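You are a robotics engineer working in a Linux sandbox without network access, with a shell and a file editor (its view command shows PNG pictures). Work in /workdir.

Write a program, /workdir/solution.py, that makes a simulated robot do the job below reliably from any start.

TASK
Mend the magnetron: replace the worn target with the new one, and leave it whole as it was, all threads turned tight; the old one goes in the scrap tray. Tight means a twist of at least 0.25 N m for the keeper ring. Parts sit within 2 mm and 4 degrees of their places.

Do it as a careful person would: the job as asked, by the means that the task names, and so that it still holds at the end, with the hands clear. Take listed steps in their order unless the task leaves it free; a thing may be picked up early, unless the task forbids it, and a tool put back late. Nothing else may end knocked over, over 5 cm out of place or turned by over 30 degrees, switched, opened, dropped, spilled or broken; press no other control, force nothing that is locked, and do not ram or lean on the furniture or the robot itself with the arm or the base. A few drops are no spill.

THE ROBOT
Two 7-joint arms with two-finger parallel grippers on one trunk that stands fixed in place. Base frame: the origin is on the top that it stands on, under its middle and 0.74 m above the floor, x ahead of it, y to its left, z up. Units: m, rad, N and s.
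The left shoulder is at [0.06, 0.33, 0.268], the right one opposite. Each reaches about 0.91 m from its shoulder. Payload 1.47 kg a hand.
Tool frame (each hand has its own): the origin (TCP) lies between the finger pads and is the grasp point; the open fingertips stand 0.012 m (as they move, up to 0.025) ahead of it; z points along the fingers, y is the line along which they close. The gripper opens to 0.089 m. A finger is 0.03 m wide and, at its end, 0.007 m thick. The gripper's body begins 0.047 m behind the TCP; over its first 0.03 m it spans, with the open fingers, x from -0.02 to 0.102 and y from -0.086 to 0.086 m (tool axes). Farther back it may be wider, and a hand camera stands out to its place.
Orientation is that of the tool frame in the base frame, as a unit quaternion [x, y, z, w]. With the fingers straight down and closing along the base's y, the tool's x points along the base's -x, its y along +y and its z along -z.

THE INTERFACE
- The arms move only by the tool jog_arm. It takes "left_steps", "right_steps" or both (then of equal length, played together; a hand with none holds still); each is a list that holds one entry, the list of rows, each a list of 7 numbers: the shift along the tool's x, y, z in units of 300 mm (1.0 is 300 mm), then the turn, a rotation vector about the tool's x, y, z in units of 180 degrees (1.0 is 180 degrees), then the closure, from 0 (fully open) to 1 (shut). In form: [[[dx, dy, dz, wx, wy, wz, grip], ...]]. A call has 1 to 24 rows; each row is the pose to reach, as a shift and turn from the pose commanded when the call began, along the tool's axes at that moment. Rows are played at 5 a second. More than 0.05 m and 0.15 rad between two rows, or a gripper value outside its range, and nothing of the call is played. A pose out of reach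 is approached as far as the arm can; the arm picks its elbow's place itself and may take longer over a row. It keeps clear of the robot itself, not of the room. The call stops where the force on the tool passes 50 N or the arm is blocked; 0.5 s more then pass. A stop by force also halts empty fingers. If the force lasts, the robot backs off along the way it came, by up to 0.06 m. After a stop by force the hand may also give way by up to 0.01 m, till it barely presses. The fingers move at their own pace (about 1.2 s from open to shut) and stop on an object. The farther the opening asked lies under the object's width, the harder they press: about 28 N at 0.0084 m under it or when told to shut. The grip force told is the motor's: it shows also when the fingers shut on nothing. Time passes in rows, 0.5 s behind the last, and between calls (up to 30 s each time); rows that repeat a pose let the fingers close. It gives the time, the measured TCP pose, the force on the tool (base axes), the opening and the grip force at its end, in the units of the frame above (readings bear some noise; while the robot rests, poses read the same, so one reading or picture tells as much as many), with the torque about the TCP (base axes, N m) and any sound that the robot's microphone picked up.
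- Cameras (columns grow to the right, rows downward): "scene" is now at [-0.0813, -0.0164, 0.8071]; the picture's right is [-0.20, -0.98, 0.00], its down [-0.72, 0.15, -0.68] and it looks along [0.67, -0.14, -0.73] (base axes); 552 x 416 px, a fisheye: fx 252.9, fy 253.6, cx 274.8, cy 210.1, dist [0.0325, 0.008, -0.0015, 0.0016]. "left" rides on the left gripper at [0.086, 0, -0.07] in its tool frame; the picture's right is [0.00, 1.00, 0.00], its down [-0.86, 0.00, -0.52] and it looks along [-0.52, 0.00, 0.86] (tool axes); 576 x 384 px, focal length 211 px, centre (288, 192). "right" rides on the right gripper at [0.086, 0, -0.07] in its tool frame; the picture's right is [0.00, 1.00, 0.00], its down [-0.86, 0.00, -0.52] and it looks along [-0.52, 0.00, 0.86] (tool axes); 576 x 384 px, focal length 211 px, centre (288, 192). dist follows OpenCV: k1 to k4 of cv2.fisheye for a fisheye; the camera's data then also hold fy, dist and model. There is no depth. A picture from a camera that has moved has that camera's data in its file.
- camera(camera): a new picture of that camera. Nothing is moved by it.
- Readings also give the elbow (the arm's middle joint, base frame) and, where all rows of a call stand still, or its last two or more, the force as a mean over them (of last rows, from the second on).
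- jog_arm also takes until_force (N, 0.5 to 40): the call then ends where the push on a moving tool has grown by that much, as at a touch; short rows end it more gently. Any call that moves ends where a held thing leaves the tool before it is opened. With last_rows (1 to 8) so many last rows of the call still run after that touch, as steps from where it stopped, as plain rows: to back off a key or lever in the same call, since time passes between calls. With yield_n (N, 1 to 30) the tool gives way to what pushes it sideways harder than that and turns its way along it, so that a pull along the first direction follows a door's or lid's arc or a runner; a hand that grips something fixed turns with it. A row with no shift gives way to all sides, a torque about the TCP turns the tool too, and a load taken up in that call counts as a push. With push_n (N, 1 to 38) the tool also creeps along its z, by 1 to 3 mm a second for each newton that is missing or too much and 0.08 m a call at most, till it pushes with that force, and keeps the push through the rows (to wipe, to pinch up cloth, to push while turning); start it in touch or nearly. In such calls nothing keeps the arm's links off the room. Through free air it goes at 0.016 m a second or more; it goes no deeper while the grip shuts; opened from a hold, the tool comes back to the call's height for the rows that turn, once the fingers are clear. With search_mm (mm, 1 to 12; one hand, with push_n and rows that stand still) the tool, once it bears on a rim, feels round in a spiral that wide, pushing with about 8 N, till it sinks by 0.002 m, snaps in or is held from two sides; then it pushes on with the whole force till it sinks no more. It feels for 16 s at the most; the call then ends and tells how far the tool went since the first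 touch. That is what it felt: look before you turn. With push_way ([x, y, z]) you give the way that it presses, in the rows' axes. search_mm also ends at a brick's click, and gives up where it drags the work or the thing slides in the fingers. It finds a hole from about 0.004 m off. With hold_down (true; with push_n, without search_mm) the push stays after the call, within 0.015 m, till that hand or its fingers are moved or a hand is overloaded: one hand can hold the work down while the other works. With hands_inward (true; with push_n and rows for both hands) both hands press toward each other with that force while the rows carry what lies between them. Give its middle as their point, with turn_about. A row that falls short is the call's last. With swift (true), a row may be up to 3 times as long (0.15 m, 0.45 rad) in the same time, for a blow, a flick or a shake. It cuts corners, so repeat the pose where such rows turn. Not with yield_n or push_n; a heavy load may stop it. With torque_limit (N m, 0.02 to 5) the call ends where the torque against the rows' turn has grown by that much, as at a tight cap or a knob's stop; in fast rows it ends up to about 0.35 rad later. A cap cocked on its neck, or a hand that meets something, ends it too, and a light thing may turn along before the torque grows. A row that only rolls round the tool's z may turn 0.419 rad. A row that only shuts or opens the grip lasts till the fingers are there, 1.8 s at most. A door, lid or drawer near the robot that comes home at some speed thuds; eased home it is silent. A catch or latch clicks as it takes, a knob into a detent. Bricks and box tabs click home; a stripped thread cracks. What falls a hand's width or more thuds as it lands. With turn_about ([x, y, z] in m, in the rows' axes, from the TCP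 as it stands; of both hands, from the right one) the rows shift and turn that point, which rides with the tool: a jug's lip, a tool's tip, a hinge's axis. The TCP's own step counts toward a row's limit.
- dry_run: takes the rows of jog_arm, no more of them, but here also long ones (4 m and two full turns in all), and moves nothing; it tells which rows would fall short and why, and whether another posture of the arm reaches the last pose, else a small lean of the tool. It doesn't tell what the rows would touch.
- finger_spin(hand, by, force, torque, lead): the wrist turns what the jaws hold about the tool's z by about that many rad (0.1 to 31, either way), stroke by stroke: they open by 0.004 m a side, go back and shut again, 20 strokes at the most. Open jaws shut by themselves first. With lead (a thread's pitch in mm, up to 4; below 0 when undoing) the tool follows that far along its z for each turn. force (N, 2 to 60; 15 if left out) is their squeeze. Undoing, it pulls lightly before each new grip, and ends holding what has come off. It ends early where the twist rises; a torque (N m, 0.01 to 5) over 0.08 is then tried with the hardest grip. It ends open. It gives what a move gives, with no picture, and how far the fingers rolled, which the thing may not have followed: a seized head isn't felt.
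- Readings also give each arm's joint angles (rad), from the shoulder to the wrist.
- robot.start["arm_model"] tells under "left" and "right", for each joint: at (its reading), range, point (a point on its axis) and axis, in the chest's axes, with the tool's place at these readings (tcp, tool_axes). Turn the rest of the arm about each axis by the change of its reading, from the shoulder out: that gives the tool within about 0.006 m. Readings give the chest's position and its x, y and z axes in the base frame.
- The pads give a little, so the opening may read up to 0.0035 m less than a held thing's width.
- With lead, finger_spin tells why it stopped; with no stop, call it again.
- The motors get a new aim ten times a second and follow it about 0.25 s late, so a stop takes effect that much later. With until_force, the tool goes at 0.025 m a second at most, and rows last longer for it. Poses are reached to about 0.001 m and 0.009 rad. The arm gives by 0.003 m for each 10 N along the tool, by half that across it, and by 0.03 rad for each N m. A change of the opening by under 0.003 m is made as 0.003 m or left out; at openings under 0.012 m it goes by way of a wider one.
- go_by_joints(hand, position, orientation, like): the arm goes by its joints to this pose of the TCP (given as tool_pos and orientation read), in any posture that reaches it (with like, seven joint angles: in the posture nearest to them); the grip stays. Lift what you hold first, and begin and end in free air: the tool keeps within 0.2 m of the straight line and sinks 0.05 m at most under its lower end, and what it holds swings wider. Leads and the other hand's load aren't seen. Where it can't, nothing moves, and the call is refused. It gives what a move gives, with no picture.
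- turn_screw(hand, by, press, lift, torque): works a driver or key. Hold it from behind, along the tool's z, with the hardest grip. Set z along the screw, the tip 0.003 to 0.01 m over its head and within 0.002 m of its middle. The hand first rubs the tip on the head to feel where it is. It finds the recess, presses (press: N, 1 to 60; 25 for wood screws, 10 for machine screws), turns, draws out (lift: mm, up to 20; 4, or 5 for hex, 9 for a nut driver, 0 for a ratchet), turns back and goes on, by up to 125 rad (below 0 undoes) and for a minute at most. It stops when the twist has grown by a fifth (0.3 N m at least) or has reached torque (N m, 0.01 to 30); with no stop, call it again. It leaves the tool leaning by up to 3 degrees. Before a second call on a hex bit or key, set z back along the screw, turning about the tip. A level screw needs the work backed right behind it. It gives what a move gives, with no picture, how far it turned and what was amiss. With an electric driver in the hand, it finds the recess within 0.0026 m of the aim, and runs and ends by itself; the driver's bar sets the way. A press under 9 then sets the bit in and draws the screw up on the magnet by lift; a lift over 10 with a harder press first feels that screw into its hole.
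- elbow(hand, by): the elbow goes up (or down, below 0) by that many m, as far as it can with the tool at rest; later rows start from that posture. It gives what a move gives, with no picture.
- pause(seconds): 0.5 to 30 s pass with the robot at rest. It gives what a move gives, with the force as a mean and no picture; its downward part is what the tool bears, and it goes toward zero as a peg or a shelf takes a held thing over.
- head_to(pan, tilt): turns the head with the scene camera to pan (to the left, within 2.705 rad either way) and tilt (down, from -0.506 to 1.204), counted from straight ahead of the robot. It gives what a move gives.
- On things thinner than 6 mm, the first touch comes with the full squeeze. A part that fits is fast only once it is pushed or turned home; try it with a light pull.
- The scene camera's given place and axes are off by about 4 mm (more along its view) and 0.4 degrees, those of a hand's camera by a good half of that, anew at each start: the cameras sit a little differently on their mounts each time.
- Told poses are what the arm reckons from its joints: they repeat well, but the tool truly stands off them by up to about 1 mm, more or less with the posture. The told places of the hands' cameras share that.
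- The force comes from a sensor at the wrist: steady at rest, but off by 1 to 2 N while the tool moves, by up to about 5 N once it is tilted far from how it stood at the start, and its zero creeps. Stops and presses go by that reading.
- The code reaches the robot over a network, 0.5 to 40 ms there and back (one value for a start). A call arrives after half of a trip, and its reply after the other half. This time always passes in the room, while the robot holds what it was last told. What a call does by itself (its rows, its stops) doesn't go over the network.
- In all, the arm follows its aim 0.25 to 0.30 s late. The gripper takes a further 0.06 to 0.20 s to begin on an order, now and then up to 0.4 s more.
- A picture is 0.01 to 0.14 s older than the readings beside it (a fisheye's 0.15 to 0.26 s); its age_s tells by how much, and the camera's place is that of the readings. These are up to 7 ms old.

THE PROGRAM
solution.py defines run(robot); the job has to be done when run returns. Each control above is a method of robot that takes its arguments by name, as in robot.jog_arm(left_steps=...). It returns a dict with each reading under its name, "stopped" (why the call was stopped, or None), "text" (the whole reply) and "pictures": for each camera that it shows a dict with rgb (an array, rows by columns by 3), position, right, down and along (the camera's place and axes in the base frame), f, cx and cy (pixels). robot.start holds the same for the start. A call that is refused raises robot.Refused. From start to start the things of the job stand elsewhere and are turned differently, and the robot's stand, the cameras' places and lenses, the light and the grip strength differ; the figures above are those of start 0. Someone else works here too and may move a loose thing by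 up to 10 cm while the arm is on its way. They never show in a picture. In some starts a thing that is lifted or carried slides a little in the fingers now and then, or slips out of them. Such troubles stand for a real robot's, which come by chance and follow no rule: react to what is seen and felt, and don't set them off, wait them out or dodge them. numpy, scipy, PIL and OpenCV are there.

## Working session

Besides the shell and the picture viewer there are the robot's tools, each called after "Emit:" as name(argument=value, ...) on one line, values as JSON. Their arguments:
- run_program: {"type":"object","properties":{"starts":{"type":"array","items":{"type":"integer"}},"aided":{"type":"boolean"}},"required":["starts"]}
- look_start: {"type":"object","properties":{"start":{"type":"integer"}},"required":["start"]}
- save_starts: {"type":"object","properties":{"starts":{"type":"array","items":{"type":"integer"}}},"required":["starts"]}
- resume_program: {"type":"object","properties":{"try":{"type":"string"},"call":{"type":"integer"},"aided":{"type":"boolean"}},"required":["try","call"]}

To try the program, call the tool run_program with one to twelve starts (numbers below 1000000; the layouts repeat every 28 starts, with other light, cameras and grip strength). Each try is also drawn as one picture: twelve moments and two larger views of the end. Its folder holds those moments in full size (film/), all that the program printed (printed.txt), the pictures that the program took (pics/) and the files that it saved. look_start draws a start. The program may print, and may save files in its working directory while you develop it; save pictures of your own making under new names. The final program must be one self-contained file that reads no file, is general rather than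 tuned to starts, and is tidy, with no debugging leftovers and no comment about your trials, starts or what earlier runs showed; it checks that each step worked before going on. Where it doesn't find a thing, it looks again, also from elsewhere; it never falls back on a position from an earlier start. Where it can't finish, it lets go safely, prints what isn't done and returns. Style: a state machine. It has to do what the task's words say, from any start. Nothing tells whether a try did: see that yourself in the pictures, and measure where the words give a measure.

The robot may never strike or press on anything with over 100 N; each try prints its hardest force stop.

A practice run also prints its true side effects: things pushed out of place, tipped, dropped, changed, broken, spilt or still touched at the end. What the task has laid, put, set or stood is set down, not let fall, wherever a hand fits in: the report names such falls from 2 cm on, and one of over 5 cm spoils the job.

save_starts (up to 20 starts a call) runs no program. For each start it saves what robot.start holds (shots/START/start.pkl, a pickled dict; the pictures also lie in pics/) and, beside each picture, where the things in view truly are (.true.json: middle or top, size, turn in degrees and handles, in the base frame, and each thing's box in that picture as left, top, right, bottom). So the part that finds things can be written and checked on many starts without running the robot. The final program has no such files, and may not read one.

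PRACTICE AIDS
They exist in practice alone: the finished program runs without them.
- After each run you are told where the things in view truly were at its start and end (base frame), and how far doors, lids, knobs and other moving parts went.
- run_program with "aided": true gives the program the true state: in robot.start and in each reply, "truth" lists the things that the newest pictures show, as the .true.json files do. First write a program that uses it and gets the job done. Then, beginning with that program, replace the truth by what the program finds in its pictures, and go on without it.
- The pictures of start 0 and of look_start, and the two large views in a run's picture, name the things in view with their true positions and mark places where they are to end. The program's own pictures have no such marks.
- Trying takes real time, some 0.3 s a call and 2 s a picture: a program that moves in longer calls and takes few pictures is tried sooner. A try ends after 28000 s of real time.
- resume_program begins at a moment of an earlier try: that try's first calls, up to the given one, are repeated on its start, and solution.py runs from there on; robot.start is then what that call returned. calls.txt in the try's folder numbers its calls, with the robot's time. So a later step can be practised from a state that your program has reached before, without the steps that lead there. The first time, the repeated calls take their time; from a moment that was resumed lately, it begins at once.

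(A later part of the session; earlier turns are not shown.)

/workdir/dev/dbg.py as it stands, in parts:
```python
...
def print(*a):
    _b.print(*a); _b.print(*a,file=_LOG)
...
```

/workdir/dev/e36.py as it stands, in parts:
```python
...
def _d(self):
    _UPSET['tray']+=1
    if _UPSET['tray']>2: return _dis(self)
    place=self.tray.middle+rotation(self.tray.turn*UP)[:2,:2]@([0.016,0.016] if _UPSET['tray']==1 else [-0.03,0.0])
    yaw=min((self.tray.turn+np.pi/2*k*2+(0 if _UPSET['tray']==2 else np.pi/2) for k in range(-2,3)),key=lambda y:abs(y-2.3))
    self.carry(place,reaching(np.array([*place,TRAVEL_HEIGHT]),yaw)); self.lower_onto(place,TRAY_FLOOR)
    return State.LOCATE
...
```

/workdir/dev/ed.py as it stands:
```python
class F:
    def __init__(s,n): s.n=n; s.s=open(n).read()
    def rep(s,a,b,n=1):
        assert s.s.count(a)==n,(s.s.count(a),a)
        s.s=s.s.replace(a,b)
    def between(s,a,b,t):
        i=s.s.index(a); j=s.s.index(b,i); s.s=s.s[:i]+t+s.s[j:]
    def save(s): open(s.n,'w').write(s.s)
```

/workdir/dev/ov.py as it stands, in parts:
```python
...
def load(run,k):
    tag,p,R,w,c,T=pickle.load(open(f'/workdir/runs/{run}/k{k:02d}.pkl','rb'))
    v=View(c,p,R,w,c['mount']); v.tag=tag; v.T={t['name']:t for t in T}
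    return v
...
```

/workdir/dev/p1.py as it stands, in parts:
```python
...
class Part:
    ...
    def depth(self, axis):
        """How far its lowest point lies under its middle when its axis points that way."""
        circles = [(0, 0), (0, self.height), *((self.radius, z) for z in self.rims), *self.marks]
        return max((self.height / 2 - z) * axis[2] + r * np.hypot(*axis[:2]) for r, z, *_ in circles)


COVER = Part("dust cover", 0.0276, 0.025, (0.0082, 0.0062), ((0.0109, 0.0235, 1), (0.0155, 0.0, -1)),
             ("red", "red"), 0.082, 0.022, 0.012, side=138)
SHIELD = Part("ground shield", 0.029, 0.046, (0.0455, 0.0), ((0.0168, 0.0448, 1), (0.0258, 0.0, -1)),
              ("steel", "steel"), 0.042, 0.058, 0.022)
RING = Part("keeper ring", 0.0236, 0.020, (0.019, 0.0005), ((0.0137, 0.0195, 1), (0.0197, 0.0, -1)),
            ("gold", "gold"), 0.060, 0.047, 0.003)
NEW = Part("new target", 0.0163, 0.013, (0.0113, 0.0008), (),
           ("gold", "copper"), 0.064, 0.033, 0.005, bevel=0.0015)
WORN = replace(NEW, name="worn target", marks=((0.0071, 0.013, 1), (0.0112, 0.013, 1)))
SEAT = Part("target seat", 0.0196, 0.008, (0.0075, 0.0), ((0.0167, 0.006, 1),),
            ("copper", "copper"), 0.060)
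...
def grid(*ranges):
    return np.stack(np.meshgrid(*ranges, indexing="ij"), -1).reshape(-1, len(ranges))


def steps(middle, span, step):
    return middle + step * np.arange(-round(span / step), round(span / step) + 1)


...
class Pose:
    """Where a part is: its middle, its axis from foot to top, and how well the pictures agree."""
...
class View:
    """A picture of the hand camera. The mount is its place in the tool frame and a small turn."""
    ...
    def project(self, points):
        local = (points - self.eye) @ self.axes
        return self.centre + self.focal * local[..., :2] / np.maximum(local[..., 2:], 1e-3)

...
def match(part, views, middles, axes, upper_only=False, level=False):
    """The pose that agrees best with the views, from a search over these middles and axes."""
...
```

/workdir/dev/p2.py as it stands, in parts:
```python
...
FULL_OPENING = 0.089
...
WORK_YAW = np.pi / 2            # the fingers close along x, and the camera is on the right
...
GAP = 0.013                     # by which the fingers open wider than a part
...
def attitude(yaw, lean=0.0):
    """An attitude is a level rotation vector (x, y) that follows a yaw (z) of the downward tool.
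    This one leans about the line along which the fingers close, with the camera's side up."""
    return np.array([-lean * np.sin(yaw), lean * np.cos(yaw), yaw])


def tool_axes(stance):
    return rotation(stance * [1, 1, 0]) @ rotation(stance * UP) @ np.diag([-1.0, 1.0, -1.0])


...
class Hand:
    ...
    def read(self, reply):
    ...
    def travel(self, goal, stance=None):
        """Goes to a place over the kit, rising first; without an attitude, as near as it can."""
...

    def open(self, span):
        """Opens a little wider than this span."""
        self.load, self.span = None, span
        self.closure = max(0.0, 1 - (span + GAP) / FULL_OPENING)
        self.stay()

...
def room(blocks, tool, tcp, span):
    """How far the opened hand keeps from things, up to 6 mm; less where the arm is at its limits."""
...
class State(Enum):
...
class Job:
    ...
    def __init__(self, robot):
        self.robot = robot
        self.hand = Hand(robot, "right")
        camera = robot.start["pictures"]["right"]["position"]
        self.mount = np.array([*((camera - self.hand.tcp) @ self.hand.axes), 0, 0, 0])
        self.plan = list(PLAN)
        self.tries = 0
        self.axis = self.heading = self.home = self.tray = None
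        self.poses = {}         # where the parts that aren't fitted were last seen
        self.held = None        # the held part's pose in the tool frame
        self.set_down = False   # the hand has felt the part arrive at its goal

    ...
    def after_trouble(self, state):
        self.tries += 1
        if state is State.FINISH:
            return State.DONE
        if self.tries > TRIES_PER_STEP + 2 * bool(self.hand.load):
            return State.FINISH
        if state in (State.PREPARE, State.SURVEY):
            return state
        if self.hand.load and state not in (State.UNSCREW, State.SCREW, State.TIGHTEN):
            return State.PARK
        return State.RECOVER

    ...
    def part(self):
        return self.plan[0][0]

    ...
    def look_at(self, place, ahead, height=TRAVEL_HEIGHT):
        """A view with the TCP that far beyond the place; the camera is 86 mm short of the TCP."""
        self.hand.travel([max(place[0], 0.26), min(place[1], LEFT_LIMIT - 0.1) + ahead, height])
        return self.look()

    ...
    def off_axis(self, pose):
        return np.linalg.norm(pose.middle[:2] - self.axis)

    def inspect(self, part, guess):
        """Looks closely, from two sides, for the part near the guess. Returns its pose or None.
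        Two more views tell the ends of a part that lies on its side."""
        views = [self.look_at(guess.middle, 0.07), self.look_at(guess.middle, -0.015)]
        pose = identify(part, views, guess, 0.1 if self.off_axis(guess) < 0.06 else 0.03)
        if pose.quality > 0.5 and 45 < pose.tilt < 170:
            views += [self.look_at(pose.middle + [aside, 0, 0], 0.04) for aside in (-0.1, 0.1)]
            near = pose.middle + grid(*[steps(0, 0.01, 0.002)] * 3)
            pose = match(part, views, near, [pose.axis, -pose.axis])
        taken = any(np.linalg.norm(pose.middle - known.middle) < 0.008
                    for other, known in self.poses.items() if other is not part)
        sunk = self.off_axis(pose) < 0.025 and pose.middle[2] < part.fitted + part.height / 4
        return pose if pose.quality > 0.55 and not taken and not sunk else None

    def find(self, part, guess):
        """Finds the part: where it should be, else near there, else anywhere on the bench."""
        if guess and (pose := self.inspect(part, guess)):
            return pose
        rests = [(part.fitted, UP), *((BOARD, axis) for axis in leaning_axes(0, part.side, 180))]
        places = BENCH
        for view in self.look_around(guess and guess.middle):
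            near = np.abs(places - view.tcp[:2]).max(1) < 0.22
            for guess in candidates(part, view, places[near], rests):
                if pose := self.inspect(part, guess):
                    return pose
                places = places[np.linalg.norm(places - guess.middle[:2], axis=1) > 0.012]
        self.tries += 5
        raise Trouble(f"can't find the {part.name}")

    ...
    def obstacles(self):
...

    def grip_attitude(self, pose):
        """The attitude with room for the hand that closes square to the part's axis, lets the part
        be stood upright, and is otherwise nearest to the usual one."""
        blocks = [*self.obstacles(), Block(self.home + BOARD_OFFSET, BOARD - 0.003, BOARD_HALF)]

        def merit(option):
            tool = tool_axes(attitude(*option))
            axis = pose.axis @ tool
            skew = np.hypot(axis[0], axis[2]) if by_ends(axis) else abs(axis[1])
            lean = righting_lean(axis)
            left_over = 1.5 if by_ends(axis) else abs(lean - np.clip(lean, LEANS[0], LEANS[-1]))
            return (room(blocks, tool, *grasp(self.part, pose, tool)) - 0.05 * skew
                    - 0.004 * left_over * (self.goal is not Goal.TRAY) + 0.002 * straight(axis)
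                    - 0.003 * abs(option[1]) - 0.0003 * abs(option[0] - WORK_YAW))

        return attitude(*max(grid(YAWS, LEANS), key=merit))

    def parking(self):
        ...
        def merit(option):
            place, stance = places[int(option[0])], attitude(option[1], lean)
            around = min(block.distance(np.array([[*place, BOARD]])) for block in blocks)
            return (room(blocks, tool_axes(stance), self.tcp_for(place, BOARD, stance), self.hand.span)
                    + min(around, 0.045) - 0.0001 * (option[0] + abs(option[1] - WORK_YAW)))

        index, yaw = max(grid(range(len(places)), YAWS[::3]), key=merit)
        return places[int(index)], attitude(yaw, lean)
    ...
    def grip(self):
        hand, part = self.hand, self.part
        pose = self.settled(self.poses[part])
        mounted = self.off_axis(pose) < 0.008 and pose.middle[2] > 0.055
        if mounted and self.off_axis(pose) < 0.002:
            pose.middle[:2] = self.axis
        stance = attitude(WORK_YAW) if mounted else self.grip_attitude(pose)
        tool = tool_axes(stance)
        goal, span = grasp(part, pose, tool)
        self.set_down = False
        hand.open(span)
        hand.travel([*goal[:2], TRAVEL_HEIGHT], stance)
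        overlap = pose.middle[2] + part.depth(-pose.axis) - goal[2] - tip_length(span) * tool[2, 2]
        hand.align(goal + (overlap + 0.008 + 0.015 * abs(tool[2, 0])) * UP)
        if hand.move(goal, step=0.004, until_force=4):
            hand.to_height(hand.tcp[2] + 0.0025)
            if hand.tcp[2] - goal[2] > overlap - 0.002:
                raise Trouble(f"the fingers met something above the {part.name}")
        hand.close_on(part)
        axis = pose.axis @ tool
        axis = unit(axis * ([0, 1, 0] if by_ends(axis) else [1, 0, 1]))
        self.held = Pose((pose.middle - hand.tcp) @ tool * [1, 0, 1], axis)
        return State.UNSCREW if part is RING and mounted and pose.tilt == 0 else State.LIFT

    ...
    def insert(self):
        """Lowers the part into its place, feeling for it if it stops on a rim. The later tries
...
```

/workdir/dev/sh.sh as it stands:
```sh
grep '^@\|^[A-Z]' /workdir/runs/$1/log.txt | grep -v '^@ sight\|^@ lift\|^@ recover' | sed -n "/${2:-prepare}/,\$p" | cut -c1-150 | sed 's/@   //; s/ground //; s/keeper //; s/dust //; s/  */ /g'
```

```bash
cd /workdir && grep -B12 -m1 "^GRIP: the fingers met" runs/036_start0/log.txt | cut -c1-200; echo; bash dev/sh.sh 036_start7 'locate new' | awk '/FORCED/{exit} {print}' | grep -v 'q 0.[0-3]' | head -60; echo; grep -B7 -A7 -m1 "^PARK: the hand" runs/036_start104/log.txt | cut -c1-260
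```

```text
  [304.0] jog3 c=0.48  p=[0.644, -0.1375, 0.1405] w=0.046 F=[0.2, 0.3, -0.3] M=[-0.05, 0.01, 0.0] q7=1.382 
  [305.0]  p=[0.6442, -0.1382, 0.14] w=0.046 F=[0.0, 0.4, -0.4] M=[-0.07, -0.01, 0.01] q7=1.384 
@   k32 match[2] worn target [ 0.641  -0.1236  0.0174] tilt 0 q 0.96 | err [-0.   0.4 -1.6] tilt 0 0.1s
@   k32 match[85] worn target [ 0.641  -0.1236  0.0174] tilt 0 q 0.96 | err [-0.   0.4 -1.6] tilt 0 3.0s
@ grip worn target t=305 tries 2
  [309.2] jog1 c=0.48  p=[0.6442, -0.1382, 0.1401] w=0.046 F=[0.1, 0.3, -0.3] M=[-0.04, 0.0, 0.01] q7=1.384 
  [310.0] jog1 c=0.48  p=[0.6405, -0.1235, 0.1402] w=0.046 F=[0.2, 0.1, -0.4] M=[-0.03, 0.02, 0.02] q7=1.412 
  [311.1] jog3 c=0.48  p=[0.6417, -0.124, 0.0539] w=0.046 F=[0.2, 0.2, 0.1] M=[-0.05, 0.0, 0.0] q7=1.368 
  [312.1] jog2 c=0.48  p=[0.641, -0.1231, 0.0527] w=0.046 F=[0.1, 0.2, -0.1] M=[-0.04, 0.0, 0.01] q7=1.377 
  [313.0] jog2 c=0.48  p=[0.6411, -0.1236, 0.054] w=0.046 F=[-0.1, 0.3, -0.1] M=[-0.06, -0.03, 0.01] q7=1.374 
  [314.1] jog5 c=0.48 {'until_force': 4} p=[0.6415, -0.1233, 0.0517] w=0.046 F=[0.0, 0.2, 0.1] M=[-0.04, -0.02, 0.0] q7=1.374 stopped in row 3 (right hand): the force on the tool changed by as much as
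  [314.9] jog1 c=0.48  p=[0.6409, -0.1232, 0.0536] w=0.046 F=[0.1, 0.4, -0.5] M=[-0.07, 0.02, -0.01] q7=1.367 
GRIP: the fingers met something above the worn target

@ locate new target t=427 tries 0
k39 match[2] new target [ 0.6091 -0.2115 0.0135] tilt 1 q 0.87 | err [ 0.1 -0.5 -1.5] tilt 0 0.1s
k39 match[85] new target [ 0.6091 -0.2116 0.0135] tilt 1 q 0.87 | err [ 0.1 -0.6 -1.5] tilt 0 1.2s
@ grip new target t=434 tries 1
@ park new target t=445 tries 1
release foot 0.0081 held [ 3.2 -0. 25.7] F [-1.6 3.6 2. ] Mz 0.18 att [-1.05 0. 1.57]
@ locate new target t=460 tries 1
k41 match[85] new target [ 0.2996 -0.2522 0.0219] tilt 91 q 0.66 | err [-0.4 1.8 -3.1] tilt 90 1.4s
k43 match[2] new target [ 0.2997 -0.2543 0.0252] tilt 89 q 0.52 | err [-0.3 -0.3 0.2] tilt 90 0.2s
k46 match[1] new target [ 0.3808 -0.2819 0.074 ] tilt 2 q 0.40 | err [ 80.8 -27.9 49. ] tilt 90 0.1s
k50 match[85] new target [ 0.2994 -0.2536 0.0251] tilt 87 q 0.62 | err [-0.6 0.4 0.1] tilt 90 1.3s
k52 match[2] new target [ 0.2995 -0.2537 0.0246] tilt 87 q 0.55 | err [-0.5 0.3 -0.4] tilt 90 0.1s
k55 match[85] new target [ 0.5086 -0.1865 0.0582] tilt 157 q 0.54 | err [208.6 67.5 33.2] tilt 90 3.8s
k57 match[2] new target [ 0.5083 -0.1866 0.0596] tilt 156 q 0.46 | err [208.3 67.4 34.6] tilt 90 0.1s
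k68 match[85] new target [ 0.5128 -0.1913 0.0607] tilt 169 q 0.46 | err [212.8 62.7 35.7] tilt 90 2.7s
k73 match[2] new target [ 0.6605 -0.1075 0.0188] tilt 1 q 0.70 | err [360.5 146.5 -6.2] tilt 90 0.1s
k73 match[85] new target [ 0.6603 -0.1073 0.0125] tilt 33 q 0.56 | err [360.3 146.7 -12.5] tilt 90 1.7s
k79 match[85] new target [ 0.508 -0.1895 0.0682] tilt 152 q 0.58 | err [208. 64.5 43.2] tilt 90 4.6s
k84 match[2] new target [ 0.659 -0.1014 0.0089] tilt 11 q 0.49 | err [359. 152.6 -16.1] tilt 90 0.1s
k84 match[85] new target [ 0.6602 -0.1078 0.02 ] tilt 41 q 0.64 | err [360.2 146.2 -5. ] tilt 90 1.8s
k88 match[85] new target [ 0.509 -0.1896 0.0623] tilt 173 q 0.64 | err [209. 64.4 37.3] tilt 90 4.4s
k90 match[85] new target [ 0.6544 -0.108 0.0235] tilt 32 q 0.41 | err [354.4 146. -1.5] tilt 90 1.7s
k95 match[85] new target [ 0.6625 -0.111 0.0161] tilt 23 q 0.43 | err [362.5 143. -8.9] tilt 90 1.8s
k99 match[2] new target [ 0.6612 -0.101 0.0106] tilt 23 q 0.54 | err [361.2 153. -14.4] tilt 90 0.1s
k99 match[85] new target [ 0.6608 -0.107 0.0131] tilt 33 q 0.65 | err [360.8 147. -11.9] tilt 90 1.8s
k102 match[85] new target [ 0.6598 -0.1064 0.0127] tilt 30 q 0.57 | err [359.8 147.6 -12.3] tilt 90 1.8s
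LOCATE: can't find the new target
@ locate new target t=695 tries 7
k108 match[85] new target [ 0.2994 -0.2518 0.0219] tilt 91 q 0.62 | err [-0.6 2.2 -3.1] tilt 90 1.3s
k110 match[2] new target [ 0.2993 -0.2539 0.0248] tilt 89 q 0.54 | err [-0.7 0.1 -0.2] tilt 90 0.2s
k117 match[85] new target [ 0.2994 -0.2533 0.0249] tilt 87 q 0.60 | err [-0.6 0.7 -0.1] tilt 90 1.3s
k119 match[2] new target [ 0.2995 -0.2539 0.0249] tilt 90 q 0.55 | err [-0.5 0.1 -0.1] tilt 90 0.1s
k122 match[85] new target [ 0.5087 -0.185 0.0566] tilt 132 q 0.53 | err [208.7 69. 31.6] tilt 90 3.6s
k135 match[85] new target [ 0.5075 -0.1903 0.0664] tilt 159 q 0.61 | err [207.5 63.7 41.4] tilt 90 3.9s
k137 match[2] new target [ 0.5073 -0.1898 0.0644] tilt 159 q 0.50 | err [207.3 64.2 39.4] tilt 90 0.1s
k142 match[2] new target [ 0.6611 -0.1021 0.0099] tilt 10 q 0.46 | err [361.1 151.9 -15.1] tilt 90 0.1s
k142 match[85] new target [ 0.6605 -0.1072 0.0137] tilt 32 q 0.60 | err [360.5 146.8 -11.3] tilt 90 1.9s
k148 match[85] new target [ 0.5068 -0.19 0.0628] tilt 162 q 0.51 | err [206.8 64. 37.8] tilt 90 4.7s
k150 match[2] new target [ 0.5083 -0.1901 0.0625] tilt 164 q 0.45 | err [208.3 63.9 37.5] tilt 90 0.2s
k153 match[2] new target [ 0.6609 -0.1015 0.0088] tilt 9 q 0.47 | err [360.9 152.5 -16.2] tilt 90 0.1s
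k153 match[85] new target [ 0.6644 -0.1089 0.0149] tilt 29 q 0.50 | err [364.4 145.1 -10.1] tilt 90 2.0s
k159 match[85] new target [ 0.5071 -0.1885 0.0605] tilt 161 q 0.60 | err [207.1 65.5 35.5] tilt 90 5.0s
k164 match[85] new target [ 0.5042 -0.1854 0.0521] tilt 166 q 0.43 | err [204.2 68.6 27.1] tilt 90 3.1s
k166 match[85] new target [ 0.663 -0.1119 0.0187] tilt 18 q 0.47 | err [363. 142.1 -6.3] tilt 90 1.8s
k175 match[85] new target [ 0.6606 -0.107 0.0182] tilt 39 q 0.72 | err [360.6 147. -6.8] tilt 90 1.9s
LOCATE: can't find the new target
@ locate new target t=951 tries 13
k179 match[85] new target [ 0.2994 -0.2519 0.0226] tilt 92 q 0.64 | err [-0.6 2.1 -2.4] tilt 90 1.2s
k181 match[2] new target [ 0.2994 -0.2539 0.0255] tilt 90 q 0.53 | err [-0.6 0.1 0.5] tilt 90 0.1s
k184 match[1] new target [ 0.3809 -0.2818 0.0746] tilt 3 q 0.40 | err [ 80.9 -27.8 49.6] tilt 90 0.1s
k188 match[85] new target [ 0.2994 -0.2535 0.0249] tilt 88 q 0.68 | err [-0.6 0.5 -0.1] tilt 90 1.2s
k190 match[2] new target [ 0.2994 -0.2536 0.0246] tilt 89 q 0.57 | err [-0.6 0.4 -0.4] tilt 90 0.1s
@ locate ring t=994 tries 0
k192 match[2] ring [ 0.3847 -0.2464 0.0174] tilt 1 q 0.92 | err [-0.3 0.6 -0.6] tilt 0 0.1s
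@ grip ring t=999 tries 1
@ park ring t=1014 tries 1
release foot 0.0080 held [ 2.1 0. 21.5] F [-0.4 -0.6 -0.2] Mz -0.04 att [ 1.04 -0.15 4.57]
@ locate ring t=1031 tries 1
k194 match[85] ring [ 0.3786 -0.2476 0.032 ] tilt 91 q 0.78 | err [-0.4 -0.6 0. ] tilt 90 4.0s
k196 match[2] ring [ 0.3784 -0.2476 0.0318] tilt 90 q 0.72 | err [-0.6 -0.6 -0.2] tilt 90 0.2s

  [482.6] jog3 c=1.00  p=[0.4339, -0.252, 0.0442] w=0.0471 F=[-0.2, 0.1, -1.4] M=[0.01, -0.01, -0.02] q7=0.66 
@ park keeper ring t=483 tries 1
  [484.7] jog7 c=1.00  p=[0.4339, -0.2524, 0.1234] w=0.0471 F=[-0.1, -0.3, -1.2] M=[0.04, 0.0, -0.03] q7=0.833 
  [486.7] jog7 c=1.00  p=[0.4235, -0.227, 0.1268] w=0.0471 F=[0.1, -0.1, -1.1] M=[0.01, 0.04, -0.01] q7=0.607 
  [489.6] jog9 c=1.00  p=[0.4224, -0.2284, 0.1256] w=0.0471 F=[0.5, -0.1, -1.2] M=[-0.02, 0.06, -0.06] q7=1.52 
  [491.0] jog4 c=1.00  p=[0.4234, -0.2269, 0.0569] w=0.0471 F=[0.2, 0.1, -1.2] M=[-0.03, 0.04, -0.05] q7=1.63 
  [492.8] jog15 c=1.00 {'until_force': 3} p=[0.4233, -0.2267, 0.0493] w=0.0471 F=[0.4, 0.3, -1.0] M=[-0.03, 0.07, -0.08] q7=1.641 
PARK: the hand didn't get to [ 0.423 -0.228  0.027]
@ park keeper ring t=493 tries 2
  [494.8] jog7 c=1.00  p=[0.4236, -0.2268, 0.1262] w=0.0471 F=[0.2, 0.0, -1.0] M=[-0.01, 0.05, -0.03] q7=1.517 
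  [497.2] jog9 c=1.00  p=[0.4241, -0.2276, 0.1266] w=0.0471 F=[0.0, -0.3, -1.4] M=[0.04, 0.01, -0.01] q7=0.906 
  [498.0] jog1 c=1.00  p=[0.4231, -0.2273, 0.1256] w=0.0471 F=[0.2, -0.2, -1.3] M=[0.03, 0.05, -0.02] q7=0.908 
  [500.4] jog9 c=1.00  p=[0.4225, -0.2269, 0.127] w=0.0471 F=[0.2, -0.3, -1.3] M=[-0.02, 0.03, -0.01] q7=1.531 
  [501.8] jog4 c=1.00  p=[0.4229, -0.2274, 0.0569] w=0.0471 F=[0.2, -0.2, -1.0] M=[0.01, 0.05, -0.01] q7=1.634 
  [503.5] jog15 c=1.00 {'until_force': 3} p=[0.4228, -0.2277, 0.0498] w=0.0471 F=[0.7, -0.2, -1.0] M=[0.01, 0.09, -0.07] q7=1.646 
```

```bash
cd /workdir && grep -n ' 49[0-3]\.[0-9] s' runs/036_start104/calls.txt; python3 - <<'E'
import glob,re
import numpy as np
for f in sorted(glob.glob('/workdir/runs/03[2-6]_*/log.txt')):
    L=[l for l in open(f).read().split('\n') if l.startswith('@   k')]
    o=[]
    for a,b in zip(L,L[1:]):
        if 'match[2]' in b and 'match[2]' not in a and int(b.split()[1][1:])==int(a.split()[1][1:])+2:
            q=lambda s: float(re.search(r' q (\S+)',s).group(1)); t=lambda s:int(re.search(r'tilt (\d+) q',s).group(1))
            e=re.search(r'err \[(.*?)\]',b); 
            if q(a)>0.5 and 45<t(a)<170:
                ok='?' if not e else 'T' if np.linalg.norm(np.array(e.group(1).split(),float))<5 else 'F'
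                o.append(f"{ok}{b.split()[3][:3] if b.split()[3]!='ground' else 'shi'}:{q(a):.2f}/{q(b):.2f}")
    if o: print(f.split('/')[-2],*o)
E
python3 - <<'E'
import pickle,cv2,numpy as np,sys
sys.path.insert(0,'/workdir/dev')
from p1 import *
T=[]
for n in (40,41,42,43):
    st,tcp,axes,op,pic,tr=pickle.load(open(f'/workdir/runs/036_start7/k{n}.pkl','rb'))
    v=View(pic,tcp,axes,op,pic['mount']); P=Pose(np.array([0.2997,-0.2541,0.025]))
    c=v.project(P.middle[None])[0].astype(int)
    im=cv2.copyMakeBorder(pic['rgb'],50,50,50,50,0)[c[1]:c[1]+100,c[0]:c[0]+100]
    T.append(cv2.resize(im,None,fx=3,fy=3,interpolation=cv2.INTER_CUBIC))
cv2.imwrite('/workdir/v/edge.png',np.hstack(T)[...,::-1])
E
```

```text
341:341 491.0 s jog_arm
342:342 492.8 s jog_arm
032_start11 Tnew:0.69/0.62 Tkee:0.74/0.65 Tshi:0.72/0.70 Tshi:0.63/0.79
032_start13 Fshi:0.51/0.37 Fwor:0.59/0.52 Tnew:0.69/0.64 Tkee:0.76/0.72 Tshi:0.59/0.71 Tdus:0.77/0.73 Tnew:0.71/0.75 Tkee:0.79/0.81 Tshi:0.67/0.68
032_start2 Tnew:0.67/0.66 Tkee:0.78/0.77 Tshi:0.71/0.71 Tdus:0.70/0.66 Tnew:0.81/0.80 Tkee:0.76/0.79 Tshi:0.80/0.71
032_start6 Tnew:0.67/0.62 Tkee:0.80/0.75 Tshi:0.68/0.61 Tdus:0.58/0.62 Tdus:0.63/0.58 Tdus:0.60/0.55 Tdus:0.64/0.55 Tdus:0.64/0.59 Tdus:0.61/0.51 Tdus:0.64/0.57
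035_start106 ?wor:0.69/0.53 ?wor:0.65/0.51 ?wor:0.75/0.72 ?wor:0.67/0.67
036_start0 Tnew:0.61/0.59 Tkee:0.80/0.79 Tshi:0.84/0.85 Tnew:0.64/0.66 Tnew:0.60/0.74 Tkee:0.75/0.74 Tkee:0.73/0.75 Tshi:0.89/0.86 Tshi:0.85/0.83
036_start104 Tnew:0.65/0.62 Tkee:0.73/0.75 Tshi:0.89/0.86 Tnew:0.56/0.63 Tnew:0.69/0.63 Tkee:0.72/0.71 Tkee:0.76/0.79 Tshi:0.82/0.84 Tshi:0.84/0.84
036_start7 Tnew:0.66/0.52 Tnew:0.62/0.55 Fnew:0.54/0.46 Fnew:0.58/0.39 Tnew:0.62/0.54 Tnew:0.60/0.55 Fnew:0.53/0.37 Fnew:0.61/0.50 Fnew:0.51/0.45 Fnew:0.60/0.39 Tnew:0.64/0.53 Tnew:0.68/0.57 Tkee:0.78/0.72 Tshi:0.88/0.77 Tnew:0.66/0.58 Tnew:0.68/0.64 Tkee:0.73/0.68 Tkee:0.77/0.68 Tkee:0.80/0.72 Tshi:0.78/0.76 Tshi:0.78/0.76
```

View /workdir/v/edge.png

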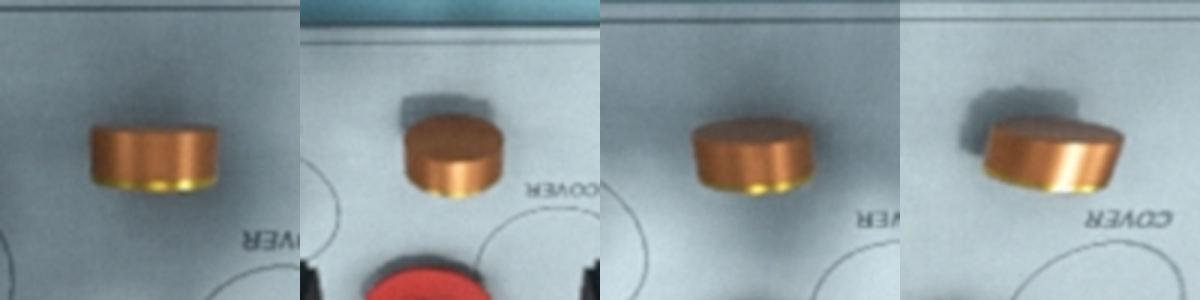

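```bash
cd /workdir && cat > solution.py <<'E'
import numpy as np
from scipy.spatial.transform import Rotation
def run(robot):
    s=robot.start
    R=Rotation.from_quat(s['right_orientation']).as_matrix()
    print(s['right_tool_pos'],np.round(R,2).tolist(),s['right_joint angles'],s['right_elbow'])
    d=np.array([0,0,-0.03])@R/0.3
    r=robot.dry_run(right_steps=[[[*map(float,d*k/3),0,0,0,1] for k in (1,2,3)]])
    print({k:v for k,v in r.items() if k!='pictures'})
    r=robot.jog_arm(right_steps=[[[*map(float,d*k/15),0,0,0,1] for k in range(1,16)]],until_force=3)
    print(r['text'][:900])
E
```

```text
(no output)
```

Emit:
resume_program(try="036_start104", call=341, aided=true)

```text
start 104: the program ran to its end; ended at 493 s after 2 calls; force stops 0; side effects: sh keeper is still touched; picture: runs/037_start104/film.png
truly, at the start (base frame, m): new target middle [0.758, -0.257, 0.015], turned 148.0 degrees; ground shield middle [0.56, -0.19, 0.065], turned 0.0 degrees; dust cover middle [0.56, -0.19, 0.095], turned 0.0 degrees; scrap top [0.76, -0.136, 0.012], turned -147.0 degrees; magnetron leaflet middle [0.593, 0.166, 0.133], turned 7.0 degrees; grey kit board middle [0.56, -0.13, 0.004], turned 0.0 degrees; magnetron middle [0.56, -0.19, 0.038], turned 0.0 degrees; scrap tray middle [0.76, -0.136, 0.022], turned -147.0 degrees
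truly, at the end (base frame, m): new target middle [0.358, -0.052, 0.024], turned -94.0 degrees; ground shield middle [0.451, -0.079, 0.031], turned 0.0 degrees; dust cover middle [0.36, -0.169, 0.021], turned 0.0 degrees; keeper ring middle [0.435, -0.243, 0.041], turned 38.0 degrees; scrap top [0.76, -0.136, 0.012], turned -147.0 degrees; magnetron middle [0.559, -0.191, 0.038], turned -1.0 degrees; grey kit board middle [0.56, -0.13, 0.004], turned 0.0 degrees; magnetron leaflet middle [0.593, 0.166, 0.133], turned 7.0 degrees; scrap tray middle [0.76, -0.136, 0.022], turned -147.0 degrees
] [[0.28, -0.83, 0.49], [-0.42, -0.56, -0.71], [0.87, -0.01, -0.5]] [-0.927, -1.248, 1.923, 2.566, 0.377, 0.574, 1.63] [-0.071, -0.0742, 0.344]
{'stopped': None, 'text': "right hand would fall short: row 2, 3 (row 2: the arm would meet the robot's body; short by 0.011 m and 0.0 rad; another posture of the arm reaches the last pose)", 'right hand would fall short': "row 2, 3 (row 2: the arm would meet the robot's body; short by 0.011 m and 0.0 rad; another posture of the arm reaches the last pose)", 'truth': [{'name': 'new target', 'centre': [0.358, -0.052, 0.024], 'size': [0.033, 0.033, 0.013], 'yaw': -94.0, 'tilt': 90, 'foot_top_z': [0.005, 0.044]}, {'name': 'ground shield', 'centre': [0.451, -0.079, 0.031], 'size': [0.058, 0.058, 0.046], 'yaw': 0.0, 'tilt': 0, 'foot_top_z': [0.008, 0.054]}, {'name': 'dust cover', 'centre': [0.36, -0.169, 0.021], 'size': [0.056, 0.056, 0.025], 'yaw': 0.0, 'tilt': 0, 'foot_top_z': [0.008, 0.033]}, {'name': 'scrap', 'top': [0.76, -0.136, 0.012], 'size': [0.104, 0.094], 'yaw': -147.0}, {'name': 'magnetron', 'centre': [0.559, -0.191, 0.038], 'size': [0.12, 0.12, 0.06], 'yaw': -1.0, 'tilt': 0, 'foot_top_z': [0.008, 0.068]}, {'name': 'grey kit board',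 'centre': [0.56, -0.13, 0.004], 'size': [0.76, 0.32, 0.008], 'yaw': 0.0, 'tilt': 0, 'foot_top_z': [0.0, 0.008]}, {'name': 'magnetron leaflet', 'centre': [0.593, 0.166, 0.133], 'size': [0.42, 0.193, 0.265], 'yaw': 7.0, 'tilt': 0, 'foot_top_z': [0.0, 0.265]}, {'name': 'scrap tray', 'centre': [0.76, -0.136, 0.022], 'size': [0.11, 0.1, 0.028], 'yaw': -147.0, 'tilt': 0, 'foot_top_z': [0.008, 0.036]}]}
time: 492.8
left_tool_pos: [0.5006, 0.1792, 0.3999]
left_orientation: [0.001, 1.0, 0.0, 0.0]
left_wrist_force: [0.1, 0.0, 0.2]
left_moment: [0.0, 0.01, -0.01]
left_width: 0.0888
left_finger_force: 0.0
left_joint angles: [0.003, -0.012, 0.323, 1.56, 0.003, 1.593, -2.817]
left_elbow: [0.106, 0.3132, 0.5621]
right_tool_pos: [0.4233, -0.227, 0.0493]
right_orientation: [0.765, -0.405, 0.443, 0.231]
right_wrist_force: [0.4, 0.4, -0.9]
right_moment: [-0.03, 0.07, -0.08]
right_width: 0.0471
right_finger_force: 28.2
right_joint angles: [-0.939, -1.255, 1.946, 2.559, 0.386, 0.564, 1.641]
right_elbow: [-0.0689, -0.072, 0.3409]
right hand out of reach, approached as far as the arm can: row 6 (row 6: the arm would meet the robot's body; short by 0.004 m and 0.0 rad)
right joints allow a turn about the tool's z of: [0.0, 0.0]
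chest position: [0.0, -0.0001, 0.268]
chest axes: [[1.0, 0.0, 0.0], [0.0, 1.
```

```bash
cd /workdir && wc -l solution.py dev/p1.py dev/p2.py && diff dev/p2_v3.py dev/p2.py; ls runs | tail -5
```

```text
   11 solution.py
  389 dev/p1.py
  712 dev/p2.py
 1112 total
278c278
<         self.felt_home = False  # the hand has felt the part go home on the magnetron
---
>         self.set_down = False   # the hand has felt the part arrive at its goal
350c350
<         sunk = self.off_axis(pose) < 0.025 and pose.middle[2] < self.fitted_pose(part).middle[2] - 0.008
---
>         sunk = self.off_axis(pose) < 0.025 and pose.middle[2] < part.fitted + part.height / 4
390a391
>         """A part that has fallen into its place doesn't count, as long as the hand can get at it."""
393c394
<             return self.felt_home and np.linalg.norm(off) < 0.0035 and pose.tilt < 10
---
>             return self.set_down and np.linalg.norm(off) < 0.0035 and pose.tilt < 10
396c397,399
<             return all(np.abs(off) + 0.012 < TRAY_HALF) and pose.middle[2] < TRAY_RIM - 0.006
---
>             gaps = TRAY_HALF - np.abs(off)
>             cornered = gaps.max() < 0.035 or self.tries >= TRIES_PER_STEP / 2
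>             return (self.set_down or cornered) and gaps.min() > 0.012 and pose.middle[2] < TRAY_RIM - 0.006
408c411
<         gripped = hand.tcp + hand.axes @ self.held.middle
---
>         gripped = self.held_pose().middle
469a473,475
>     def held_pose(self):
>         return Pose(self.hand.tcp + self.hand.axes @ self.held.middle, self.hand.axes @ self.held.axis)
> 
490,491c496
<         self.poses[self.part] = Pose(hand.tcp + hand.axes @ self.held.middle, hand.axes @ self.held.axis)
<         self.held = None
---
>         self.poses[self.part], self.held = self.held_pose(), None
565c570
<         self.tries, self.felt_home = 0, False
---
>         self.tries, self.set_down = 0, False
577c582
<         self.felt_home = False
---
>         self.set_down = False
630a636
>         self.set_down = True
647a654
>         self.note_axis(self.held_pose())
651c658
<         self.felt_home = True
---
>         self.set_down = True
679c686
<                     self.felt_home = True
---
>                     self.set_down = True
687c694
<             pose = self.poses[part] = Pose(hand.tcp + hand.axes @ self.held.middle)
---
>             pose = self.poses[part] = Pose(self.held_pose().middle)
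035_start109
036_start0
036_start104
036_start7
037_start104
```

```bash
cd /workdir && python3 - <<'E'
import sys; sys.path.insert(0,'dev')
from ed import F
f=F('dev/p2.py')
f.rep('''    def open(self, span):
        """Opens a little wider than this span."""
        self.load, self.span = None, span
        self.closure = max(0.0, 1 - (span + GAP) / FULL_OPENING)
''','''    def open(self, span, gap=GAP):
        """Opens a little wider than this span."""
        self.load, self.span = None, span
        self.closure = max(0.0, 1 - (span + gap) / FULL_OPENING)
''')
f.rep('''        hand.open(span)
        hand.travel(''','''        hand.open(span, GAP if mounted or room(self.obstacles(), tool, goal, span) > 0.002 else GAP / 2)
        hand.travel(''')
f.rep('''        self.tries = 0
        self.axis = self.heading''','''        self.tries = 0
        self.failed = []        # attitudes of the hand at which this step has gone wrong
        self.axis = self.heading''')
f.rep('''        self.tries += 1
        if state is State.FINISH:
''','''        self.tries += 1
        if state in (State.GRIP, State.PARK):
            self.failed.append(self.hand.aim)
        if state is State.FINISH:
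''')
f.rep("self.tries, self.set_down = 0, False","self.tries, self.failed, self.set_down = 0, [], False")
f.rep('''    def grip_attitude(self, pose):
''','''    def distrust(self, stance):
        """What an attitude loses, in metres of room, by being near those that have failed."""
        return 0.003 * sum(np.linalg.norm(stance - other) < 0.55 for other in self.failed)

    def grip_attitude(self, pose):
''')
f.rep('''            tool = tool_axes(attitude(*option))
            axis = pose.axis @ tool
''','''            stance = attitude(*option)
            tool = tool_axes(stance)
            axis = pose.axis @ tool
''')
f.rep('''                    - 0.003 * abs(option[1]) - 0.0003 * abs(option[0] - WORK_YAW))
''','''                    - 0.003 * abs(option[1]) - 0.0003 * abs(option[0] - WORK_YAW) - self.distrust(stance))
''')
f.rep('''                    + min(around, 0.045) - 0.0001 * (option[0] + abs(option[1] - WORK_YAW)))
''','''                    + min(around, 0.045) - 0.0001 * (option[0] + abs(option[1] - WORK_YAW))
                    - self.distrust(stance))
''')
f.between("        if pose.quality > 0.5 and 45 < pose.tilt < 170:","    def find(self, part, guess):",'''        upset = pose.quality > 0.5 and 45 < pose.tilt < 170
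        if upset:
            views += [self.look_at(pose.middle + [aside, 0, 0], 0.04) for aside in (-0.1, 0.1)]
            near = pose.middle + grid(*[steps(0, 0.01, 0.002)] * 3)
            pose = match(part, views, near, [pose.axis, -pose.axis])
        taken = any(np.linalg.norm(pose.middle - known.middle) < 0.012
                    for other, known in self.poses.items() if other is not part)
        sunk = self.off_axis(pose) < 0.025 and pose.middle[2] < part.fitted + part.depth(pose.axis) / 2
        return pose if pose.quality > (0.48 if upset else 0.55) and not taken and not sunk else None

''')
f.rep("gaps.max() < 0.035","gaps.max() < 0.036")
f.save()
E
sed -i 's/\[0.016,0.016\]/[0.015,0.009]/' dev/e36.py
cat dev/p1.py dev/p2.py dev/dbg.py dev/e36.py > solution.py && python3 -c "import solution"; rm -f log.txt; awk 'length>105{print FILENAME": "FNR": "length}' dev/p1.py dev/p2.py
```

```text
dev/p1.py: 322: 107
dev/p2.py: 230: 106
dev/p2.py: 384: 106
dev/p2.py: 403: 107
dev/p2.py: 456: 106
dev/p2.py: 481: 107
dev/p2.py: 692: 106
```

Emit:
run_program(starts=[0,7,104,6], aided=true)

```text
start 0: the program ran to its end; ended at 1137 s after 846 calls; force stops 0; side effects: none; picture: runs/038_start0/film.png
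truly, at the start (base frame, m): new target middle [0.754, -0.232, 0.015], turned 1.0 degrees; ground shield middle [0.51, -0.19, 0.065], turned 0.0 degrees; dust cover middle [0.51, -0.19, 0.095], turned 0.0 degrees; scrap top [0.66, -0.11, 0.012], turned 0.0 degrees; magnetron leaflet middle [0.577, 0.17, 0.133], turned -2.0 degrees; grey kit board middle [0.51, -0.13, 0.004], turned 0.0 degrees; magnetron middle [0.51, -0.19, 0.038], turned 0.0 degrees; scrap tray middle [0.66, -0.11, 0.022], turned 0.0 degrees
truly, at the end (base frame, m): ground shield middle [0.508, -0.19, 0.065], turned -5.0 degrees; dust cover middle [0.509, -0.19, 0.095], turned 0.0 degrees; worn target middle [0.661, -0.108, 0.019], turned -95.0 degrees; scrap top [0.66, -0.11, 0.012], turned 0.0 degrees; magnetron middle [0.508, -0.19, 0.038], turned -1.0 degrees; grey kit board middle [0.51, -0.13, 0.004], turned 0.0 degrees; scrap tray middle [0.66, -0.11, 0.022], turned 0.0 degrees; magnetron leaflet middle [0.577, 0.17, 0.133], turned -2.0 degrees
FORCED: end grip new target
FORCED: end grip keeper ring
FORCED: end grip ground shield
GRIP: the hand didn't get to [ 0.382 -0.08   0.043]
The target is replaced and the magnetron is whole again.

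start 7: the program ran to its end; ended at 1101 s after 792 calls; force stops 0; side effects: none; picture: runs/038_start7/film.png
truly, at the start (base frame, m): new target middle [0.609, -0.211, 0.015], turned 112.0 degrees; ground shield middle [0.51, -0.19, 0.065], turned 0.0 degrees; dust cover middle [0.51, -0.19, 0.095], turned 0.0 degrees; scrap top [0.66, -0.11, 0.012], turned 0.0 degrees; magnetron leaflet middle [0.551, 0.171, 0.133], turned 8.0 degrees; magnetron middle [0.51, -0.19, 0.038], turned 0.0 degrees; grey kit board middle [0.51, -0.13, 0.004], turned 0.0 degrees; scrap tray middle [0.66, -0.11, 0.022], turned 0.0 degrees
truly, at the end (base frame, m): new target middle [0.511, -0.04, 0.025], turned -90.0 degrees; ground shield middle [0.398, -0.084, 0.037], turned 86.0 degrees; dust cover middle [0.31, -0.17, 0.021], turned 0.0 degrees; keeper ring middle [0.384, -0.247, 0.032], turned 172.0 degrees; worn target middle [0.66, -0.107, 0.019], turned -3.0 degrees; scrap top [0.66, -0.11, 0.012], turned 0.0 degrees; magnetron middle [0.508, -0.19, 0.038], turned -1.0 degrees; grey kit board middle [0.51, -0.13, 0.004], turned 0.0 degrees; scrap tray middle [0.66, -0.11, 0.022], turned 0.0 degrees; magnetron leaflet middle [0.551, 0.171, 0.133], turned 8.0 degrees
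FORCED: end grip new target
SIGHT: can't find the target seat
SIGHT: can't find the target seat
SIGHT: can't find the target seat
Not done: the new target is still to be put on the magnetron.
Not done: the keeper ring is still to be put on the magnetron.
Not done: the ground shield is still to be put on the magnetron.
Not done: the dust cover is still to be put on the magnetron.

start 104: the program ran to its end; ended at 1464 s after 1078 calls; force stops 0; side effects: none; picture: runs/038_start104/film.png
truly, at the start (base frame, m): new target middle [0.758, -0.257, 0.015], turned 148.0 degrees; ground shield middle [0.56, -0.19, 0.065], turned 0.0 degrees; dust cover middle [0.56, -0.19, 0.095], turned 0.0 degrees; scrap top [0.76, -0.136, 0.012], turned -147.0 degrees; magnetron leaflet middle [0.593, 0.166, 0.133], turned 7.0 degrees; grey kit board middle [0.56, -0.13, 0.004], turned 0.0 degrees; magnetron middle [0.56, -0.19, 0.038], turned 0.0 degrees; scrap tray middle [0.76, -0.136, 0.022], turned -147.0 degrees
truly, at the end (base frame, m): new target middle [0.558, -0.191, 0.07], turned -122.0 degrees; ground shield middle [0.559, -0.191, 0.065], turned -6.0 degrees; dust cover middle [0.558, -0.191, 0.095], turned 0.0 degrees; worn target middle [0.76, -0.133, 0.019], turned 53.0 degrees; scrap top [0.76, -0.136, 0.012], turned -147.0 degrees; magnetron middle [0.559, -0.191, 0.038], turned -1.0 degrees; grey kit board middle [0.56, -0.13, 0.004], turned 0.0 degrees; scrap tray middle [0.76, -0.136, 0.022], turned -147.0 degrees; magnetron leaflet middle [0.593, 0.166, 0.133], turned 7.0 degrees
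PARK: the hand didn't get to [ 0.423 -0.228  0.027]
LOCATE: can't find the new target
FORCED: end grip new target
FORCED: end grip keeper ring
FORCED: end grip ground shield
The target is replaced and the magnetron is whole again.

start 6: the program ran to its end; ended at 2077 s after 1456 calls; force stops 0; side effects: none; picture: runs/038_start6/film.png
truly, at the start (base frame, m): new target middle [0.633, -0.271, 0.015], turned -149.0 degrees; ground shield middle [0.51, -0.19, 0.065], turned 0.0 degrees; dust cover middle [0.51, -0.19, 0.095], turned 0.0 degrees; scrap top [0.665, -0.161, 0.012], turned 19.0 degrees; magnetron leaflet middle [0.583, 0.15, 0.133], turned 1.0 degrees; grey kit board middle [0.51, -0.13, 0.004], turned 0.0 degrees; magnetron middle [0.51, -0.19, 0.038], turned 0.0 degrees; scrap tray middle [0.665, -0.161, 0.022], turned 19.0 degrees
truly, at the end (base frame, m): new target middle [0.508, -0.191, 0.07], turned 114.0 degrees; ground shield middle [0.508, -0.19, 0.065], turned 25.0 degrees; dust cover middle [0.508, -0.191, 0.095], turned 0.0 degrees; worn target middle [0.667, -0.159, 0.019], turned 59.0 degrees; scrap top [0.667, -0.161, 0.012], turned 19.0 degrees; magnetron middle [0.508, -0.191, 0.038], turned -1.0 degrees; grey kit board middle [0.51, -0.13, 0.004], turned 0.0 degrees; scrap tray middle [0.667, -0.161, 0.022], turned 19.0 degrees; magnetron leaflet middle [0.583, 0.15, 0.133], turned 1.0 degrees
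GRIP: the fingers met something above the worn target
DISCARD: the worn target has left the fingers
PARK: the ground shield has left the fingers
FORCED: end grip new target
INSERT: the new target has shifted in the fingers
FORCED: end grip keeper ring
PARK: the keeper ring has left the fingers
PARK: the keeper ring has left the fingers
FORCED: end grip ground shield
GRIP: the fingers met something above the ground shield
The target is replaced and the magnetron is whole again.
```

```bash
cd /workdir && grep 'match.*target seat' runs/038_start7/log.txt | grep -v 'q 0.[0-3]' | head -8 | cut -c1-110; python3 - <<'E'
import glob,re,sys
sys.path.insert(0,'/workdir/dev')
from p1 import *
P={p.name:p for p in (COVER,SHIELD,RING,NEW,WORN,SEAT)}
D={}
for f in sorted(glob.glob('/workdir/runs/0[23]*/log.txt')):
    if int(f.split('/')[-2][:3])<32: continue
    for l in open(f):
        m=re.match(r'@   k\d+ match\[(\d+)\] (\w+ \w+) \[(.*?)\] tilt (\d+) q (\S+)',l)
        if not m or m.group(1)=='3' or float(m.group(5))<0.48: continue
        x,y,z=map(float,m.group(3).split()); t=np.radians(int(m.group(4))); p=P[m.group(2)]
        if min(np.hypot(x-a,y+0.19) for a in (0.509,0.559))>0.025 or z<0.05: continue
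        low=z-p.depth(np.array([np.sin(t),0,np.cos(t)]))-p.fitted
        D.setdefault((p.name,'up' if t<0.8 else 'upset'),[]).append((low*1e3,(z-p.fitted-p.height/2)*1e3,float(m.group(5))))
for k,v in sorted(D.items()):
    v=np.array(v); print(k,len(v),'lowest',np.round(np.percentile(v[:,0],[0,5,50,100]),1),'middle',np.round(np.percentile(v[:,1],[0,5,50,100]),1),'q',np.round(np.percentile(v[:,2],[0,50,100]),2))
E
bash dev/sh.sh 038_start104 'locate new' | awk '/LOCATE: can/{print; exit} {print}' | grep -v 'q 0.[0-3]' | tail -22
```

```text
@   k61 match[1] target seat [ 0.5076 -0.1908  0.0626] tilt 4 q 0.75 0.1s
@   k64 match[1] target seat [ 0.5076 -0.1905  0.0618] tilt 4 q 0.76 0.1s
@   k69 match[85] target seat [ 0.5076 -0.1874  0.0482] tilt 159 q 0.57 6.0s
@   k71 match[2] target seat [ 0.5077 -0.1916  0.06  ] tilt 159 q 0.53 0.2s
@   k74 match[85] target seat [ 0.5075 -0.187   0.048 ] tilt 156 q 0.62 4.7s
@   k76 match[2] target seat [ 0.5077 -0.1906  0.0575] tilt 159 q 0.57 0.3s
@   k79 match[85] target seat [ 0.5078 -0.1906  0.0619] tilt 2 q 0.72 6.8s
@   k82 match[85] target seat [ 0.5105 -0.1864  0.0523] tilt 135 q 0.51 4.3s
('dust cover', 'up') 77 lowest [-0.6 -0.2  0.1 22.4] middle [-0.5 -0.2  0.1 31.5] q [0.71 0.86 0.93]
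('ground shield', 'up') 86 lowest [-2.8 -2.3 -1.2 55.3] middle [-1.8 -1.4 -0.9 55.5] q [0.68 0.85 0.94]
('keeper ring', 'up') 104 lowest [-2.  -1.2 -0.6 33.7] middle [-1.7 -0.8 -0.2 33.7] q [0.63 0.82 0.93]
('new target', 'up') 122 lowest [-1.7 -0.9  0.2 20.6] middle [-1.7 -0.9  0.2 20.6] q [0.48 0.7  0.96]
('new target', 'upset') 17 lowest [-22.7 -19.8 -11.9  -3.3] middle [-16.2 -14.8  -9.8  -2. ] q [0.49 0.54 0.79]
('target seat', 'up') 74 lowest [-8.8 -3.8 -2.8 -1.1] middle [-8.5 -2.6 -1.3  0.3] q [0.5  0.77 0.87]
('target seat', 'upset') 17 lowest [-24.  -19.3 -15.4  -6.7] middle [-11.7 -10.4  -7.1  -2.5] q [0.48 0.6  0.77]
('worn target', 'up') 33 lowest [-1.1 -0.7 -0.2  0.3] middle [-1.1 -0.7 -0.2  0.3] q [0.87 0.91 0.95]
('worn target', 'upset') 6 lowest [-19.4 -19.2 -16.1  -9.9] middle [-14.  -13.8 -10.5  -7.5] q [0.51 0.56 0.69]
k63 match[2] shield [ 0.4461 -0.0748 0.0357] tilt 90 q 0.81 | err [-1.9 1.2 -1.3] tilt 90 0.3s
@ locate new target t=602 tries 0
k65 match[85] new target [ 0.3566 -0.0613 0.0482] tilt 91 q 0.51 | err [ -1.4 -10.3 24.2] tilt 90 1.1s
k70 match[85] new target [ 0.3564 -0.0515 0.0261] tilt 96 q 0.45 | err [-1.6 -0.5 2.1] tilt 90 1.0s
k72 match[2] new target [ 0.5613 -0.1792 0.0289] tilt 172 q 0.40 | err [ 203.3 -128.2 4.9] tilt 90 0.1s
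k72 match[85] new target [ 0.5614 -0.1836 0.0568] tilt 152 q 0.49 | err [ 203.4 -132.6 32.8] tilt 90 3.2s
k75 match[85] new target [ 0.4386 -0.2493 0.0291] tilt 12 q 0.44 | err [ 80.6 -198.3 5.1] tilt 90 1.6s
k78 match[85] new target [ 0.558 -0.183 0.0498] tilt 153 q 0.58 | err [ 200. -132. 25.8] tilt 90 3.2s
k80 match[2] new target [ 0.5577 -0.1857 0.0561] tilt 162 q 0.55 | err [ 199.7 -134.7 32.1] tilt 90 0.2s
k82 match[85] new target [ 0.427 -0.2467 0.044 ] tilt 28 q 0.40 | err [ 69. -195.7 20. ] tilt 90 1.6s
k85 match[85] new target [ 0.7599 -0.1259 0.0008] tilt 26 q 0.46 | err [401.9 -74.9 -23.2] tilt 90 2.0s
k91 match[85] new target [ 0.5581 -0.1891 0.063 ] tilt 170 q 0.79 | err [ 200.1 -138.1 39. ] tilt 90 5.9s
k93 match[2] new target [ 0.5577 -0.1864 0.0589] tilt 168 q 0.51 | err [ 199.7 -135.4 34.9] tilt 90 0.2s
k98 match[2] new target [ 0.7597 -0.1259 0.0123] tilt 14 q 0.56 | err [401.7 -74.9 -11.7] tilt 90 0.1s
k98 match[85] new target [ 0.7594 -0.1286 0.0046] tilt 31 q 0.44 | err [401.4 -77.6 -19.4] tilt 90 2.0s
k100 match[85] new target [ 0.5585 -0.1889 0.0607] tilt 166 q 0.73 | err [ 200.5 -137.9 36.7] tilt 90 5.1s
k102 match[2] new target [ 0.5572 -0.1887 0.0636] tilt 163 q 0.49 | err [ 199.2 -137.7 39.6] tilt 90 0.2s
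k104 match[85] new target [ 0.5558 -0.1789 0.0482] tilt 130 q 0.47 | err [ 197.8 -127.9 24.2] tilt 90 4.4s
k107 match[85] new target [ 0.5503 -0.1836 0.0545] tilt 133 q 0.41 | err [ 192.3 -132.6 30.5] tilt 90 2.8s
k109 match[85] new target [ 0.7596 -0.1313 0.0164] tilt 40 q 0.65 | err [401.6 -80.3 -7.6] tilt 90 2.1s
k116 match[85] new target [ 0.7608 -0.1369 0.0192] tilt 15 q 0.40 | err [402.8 -85.9 -4.8] tilt 90 1.9s
LOCATE: can't find the new target
```

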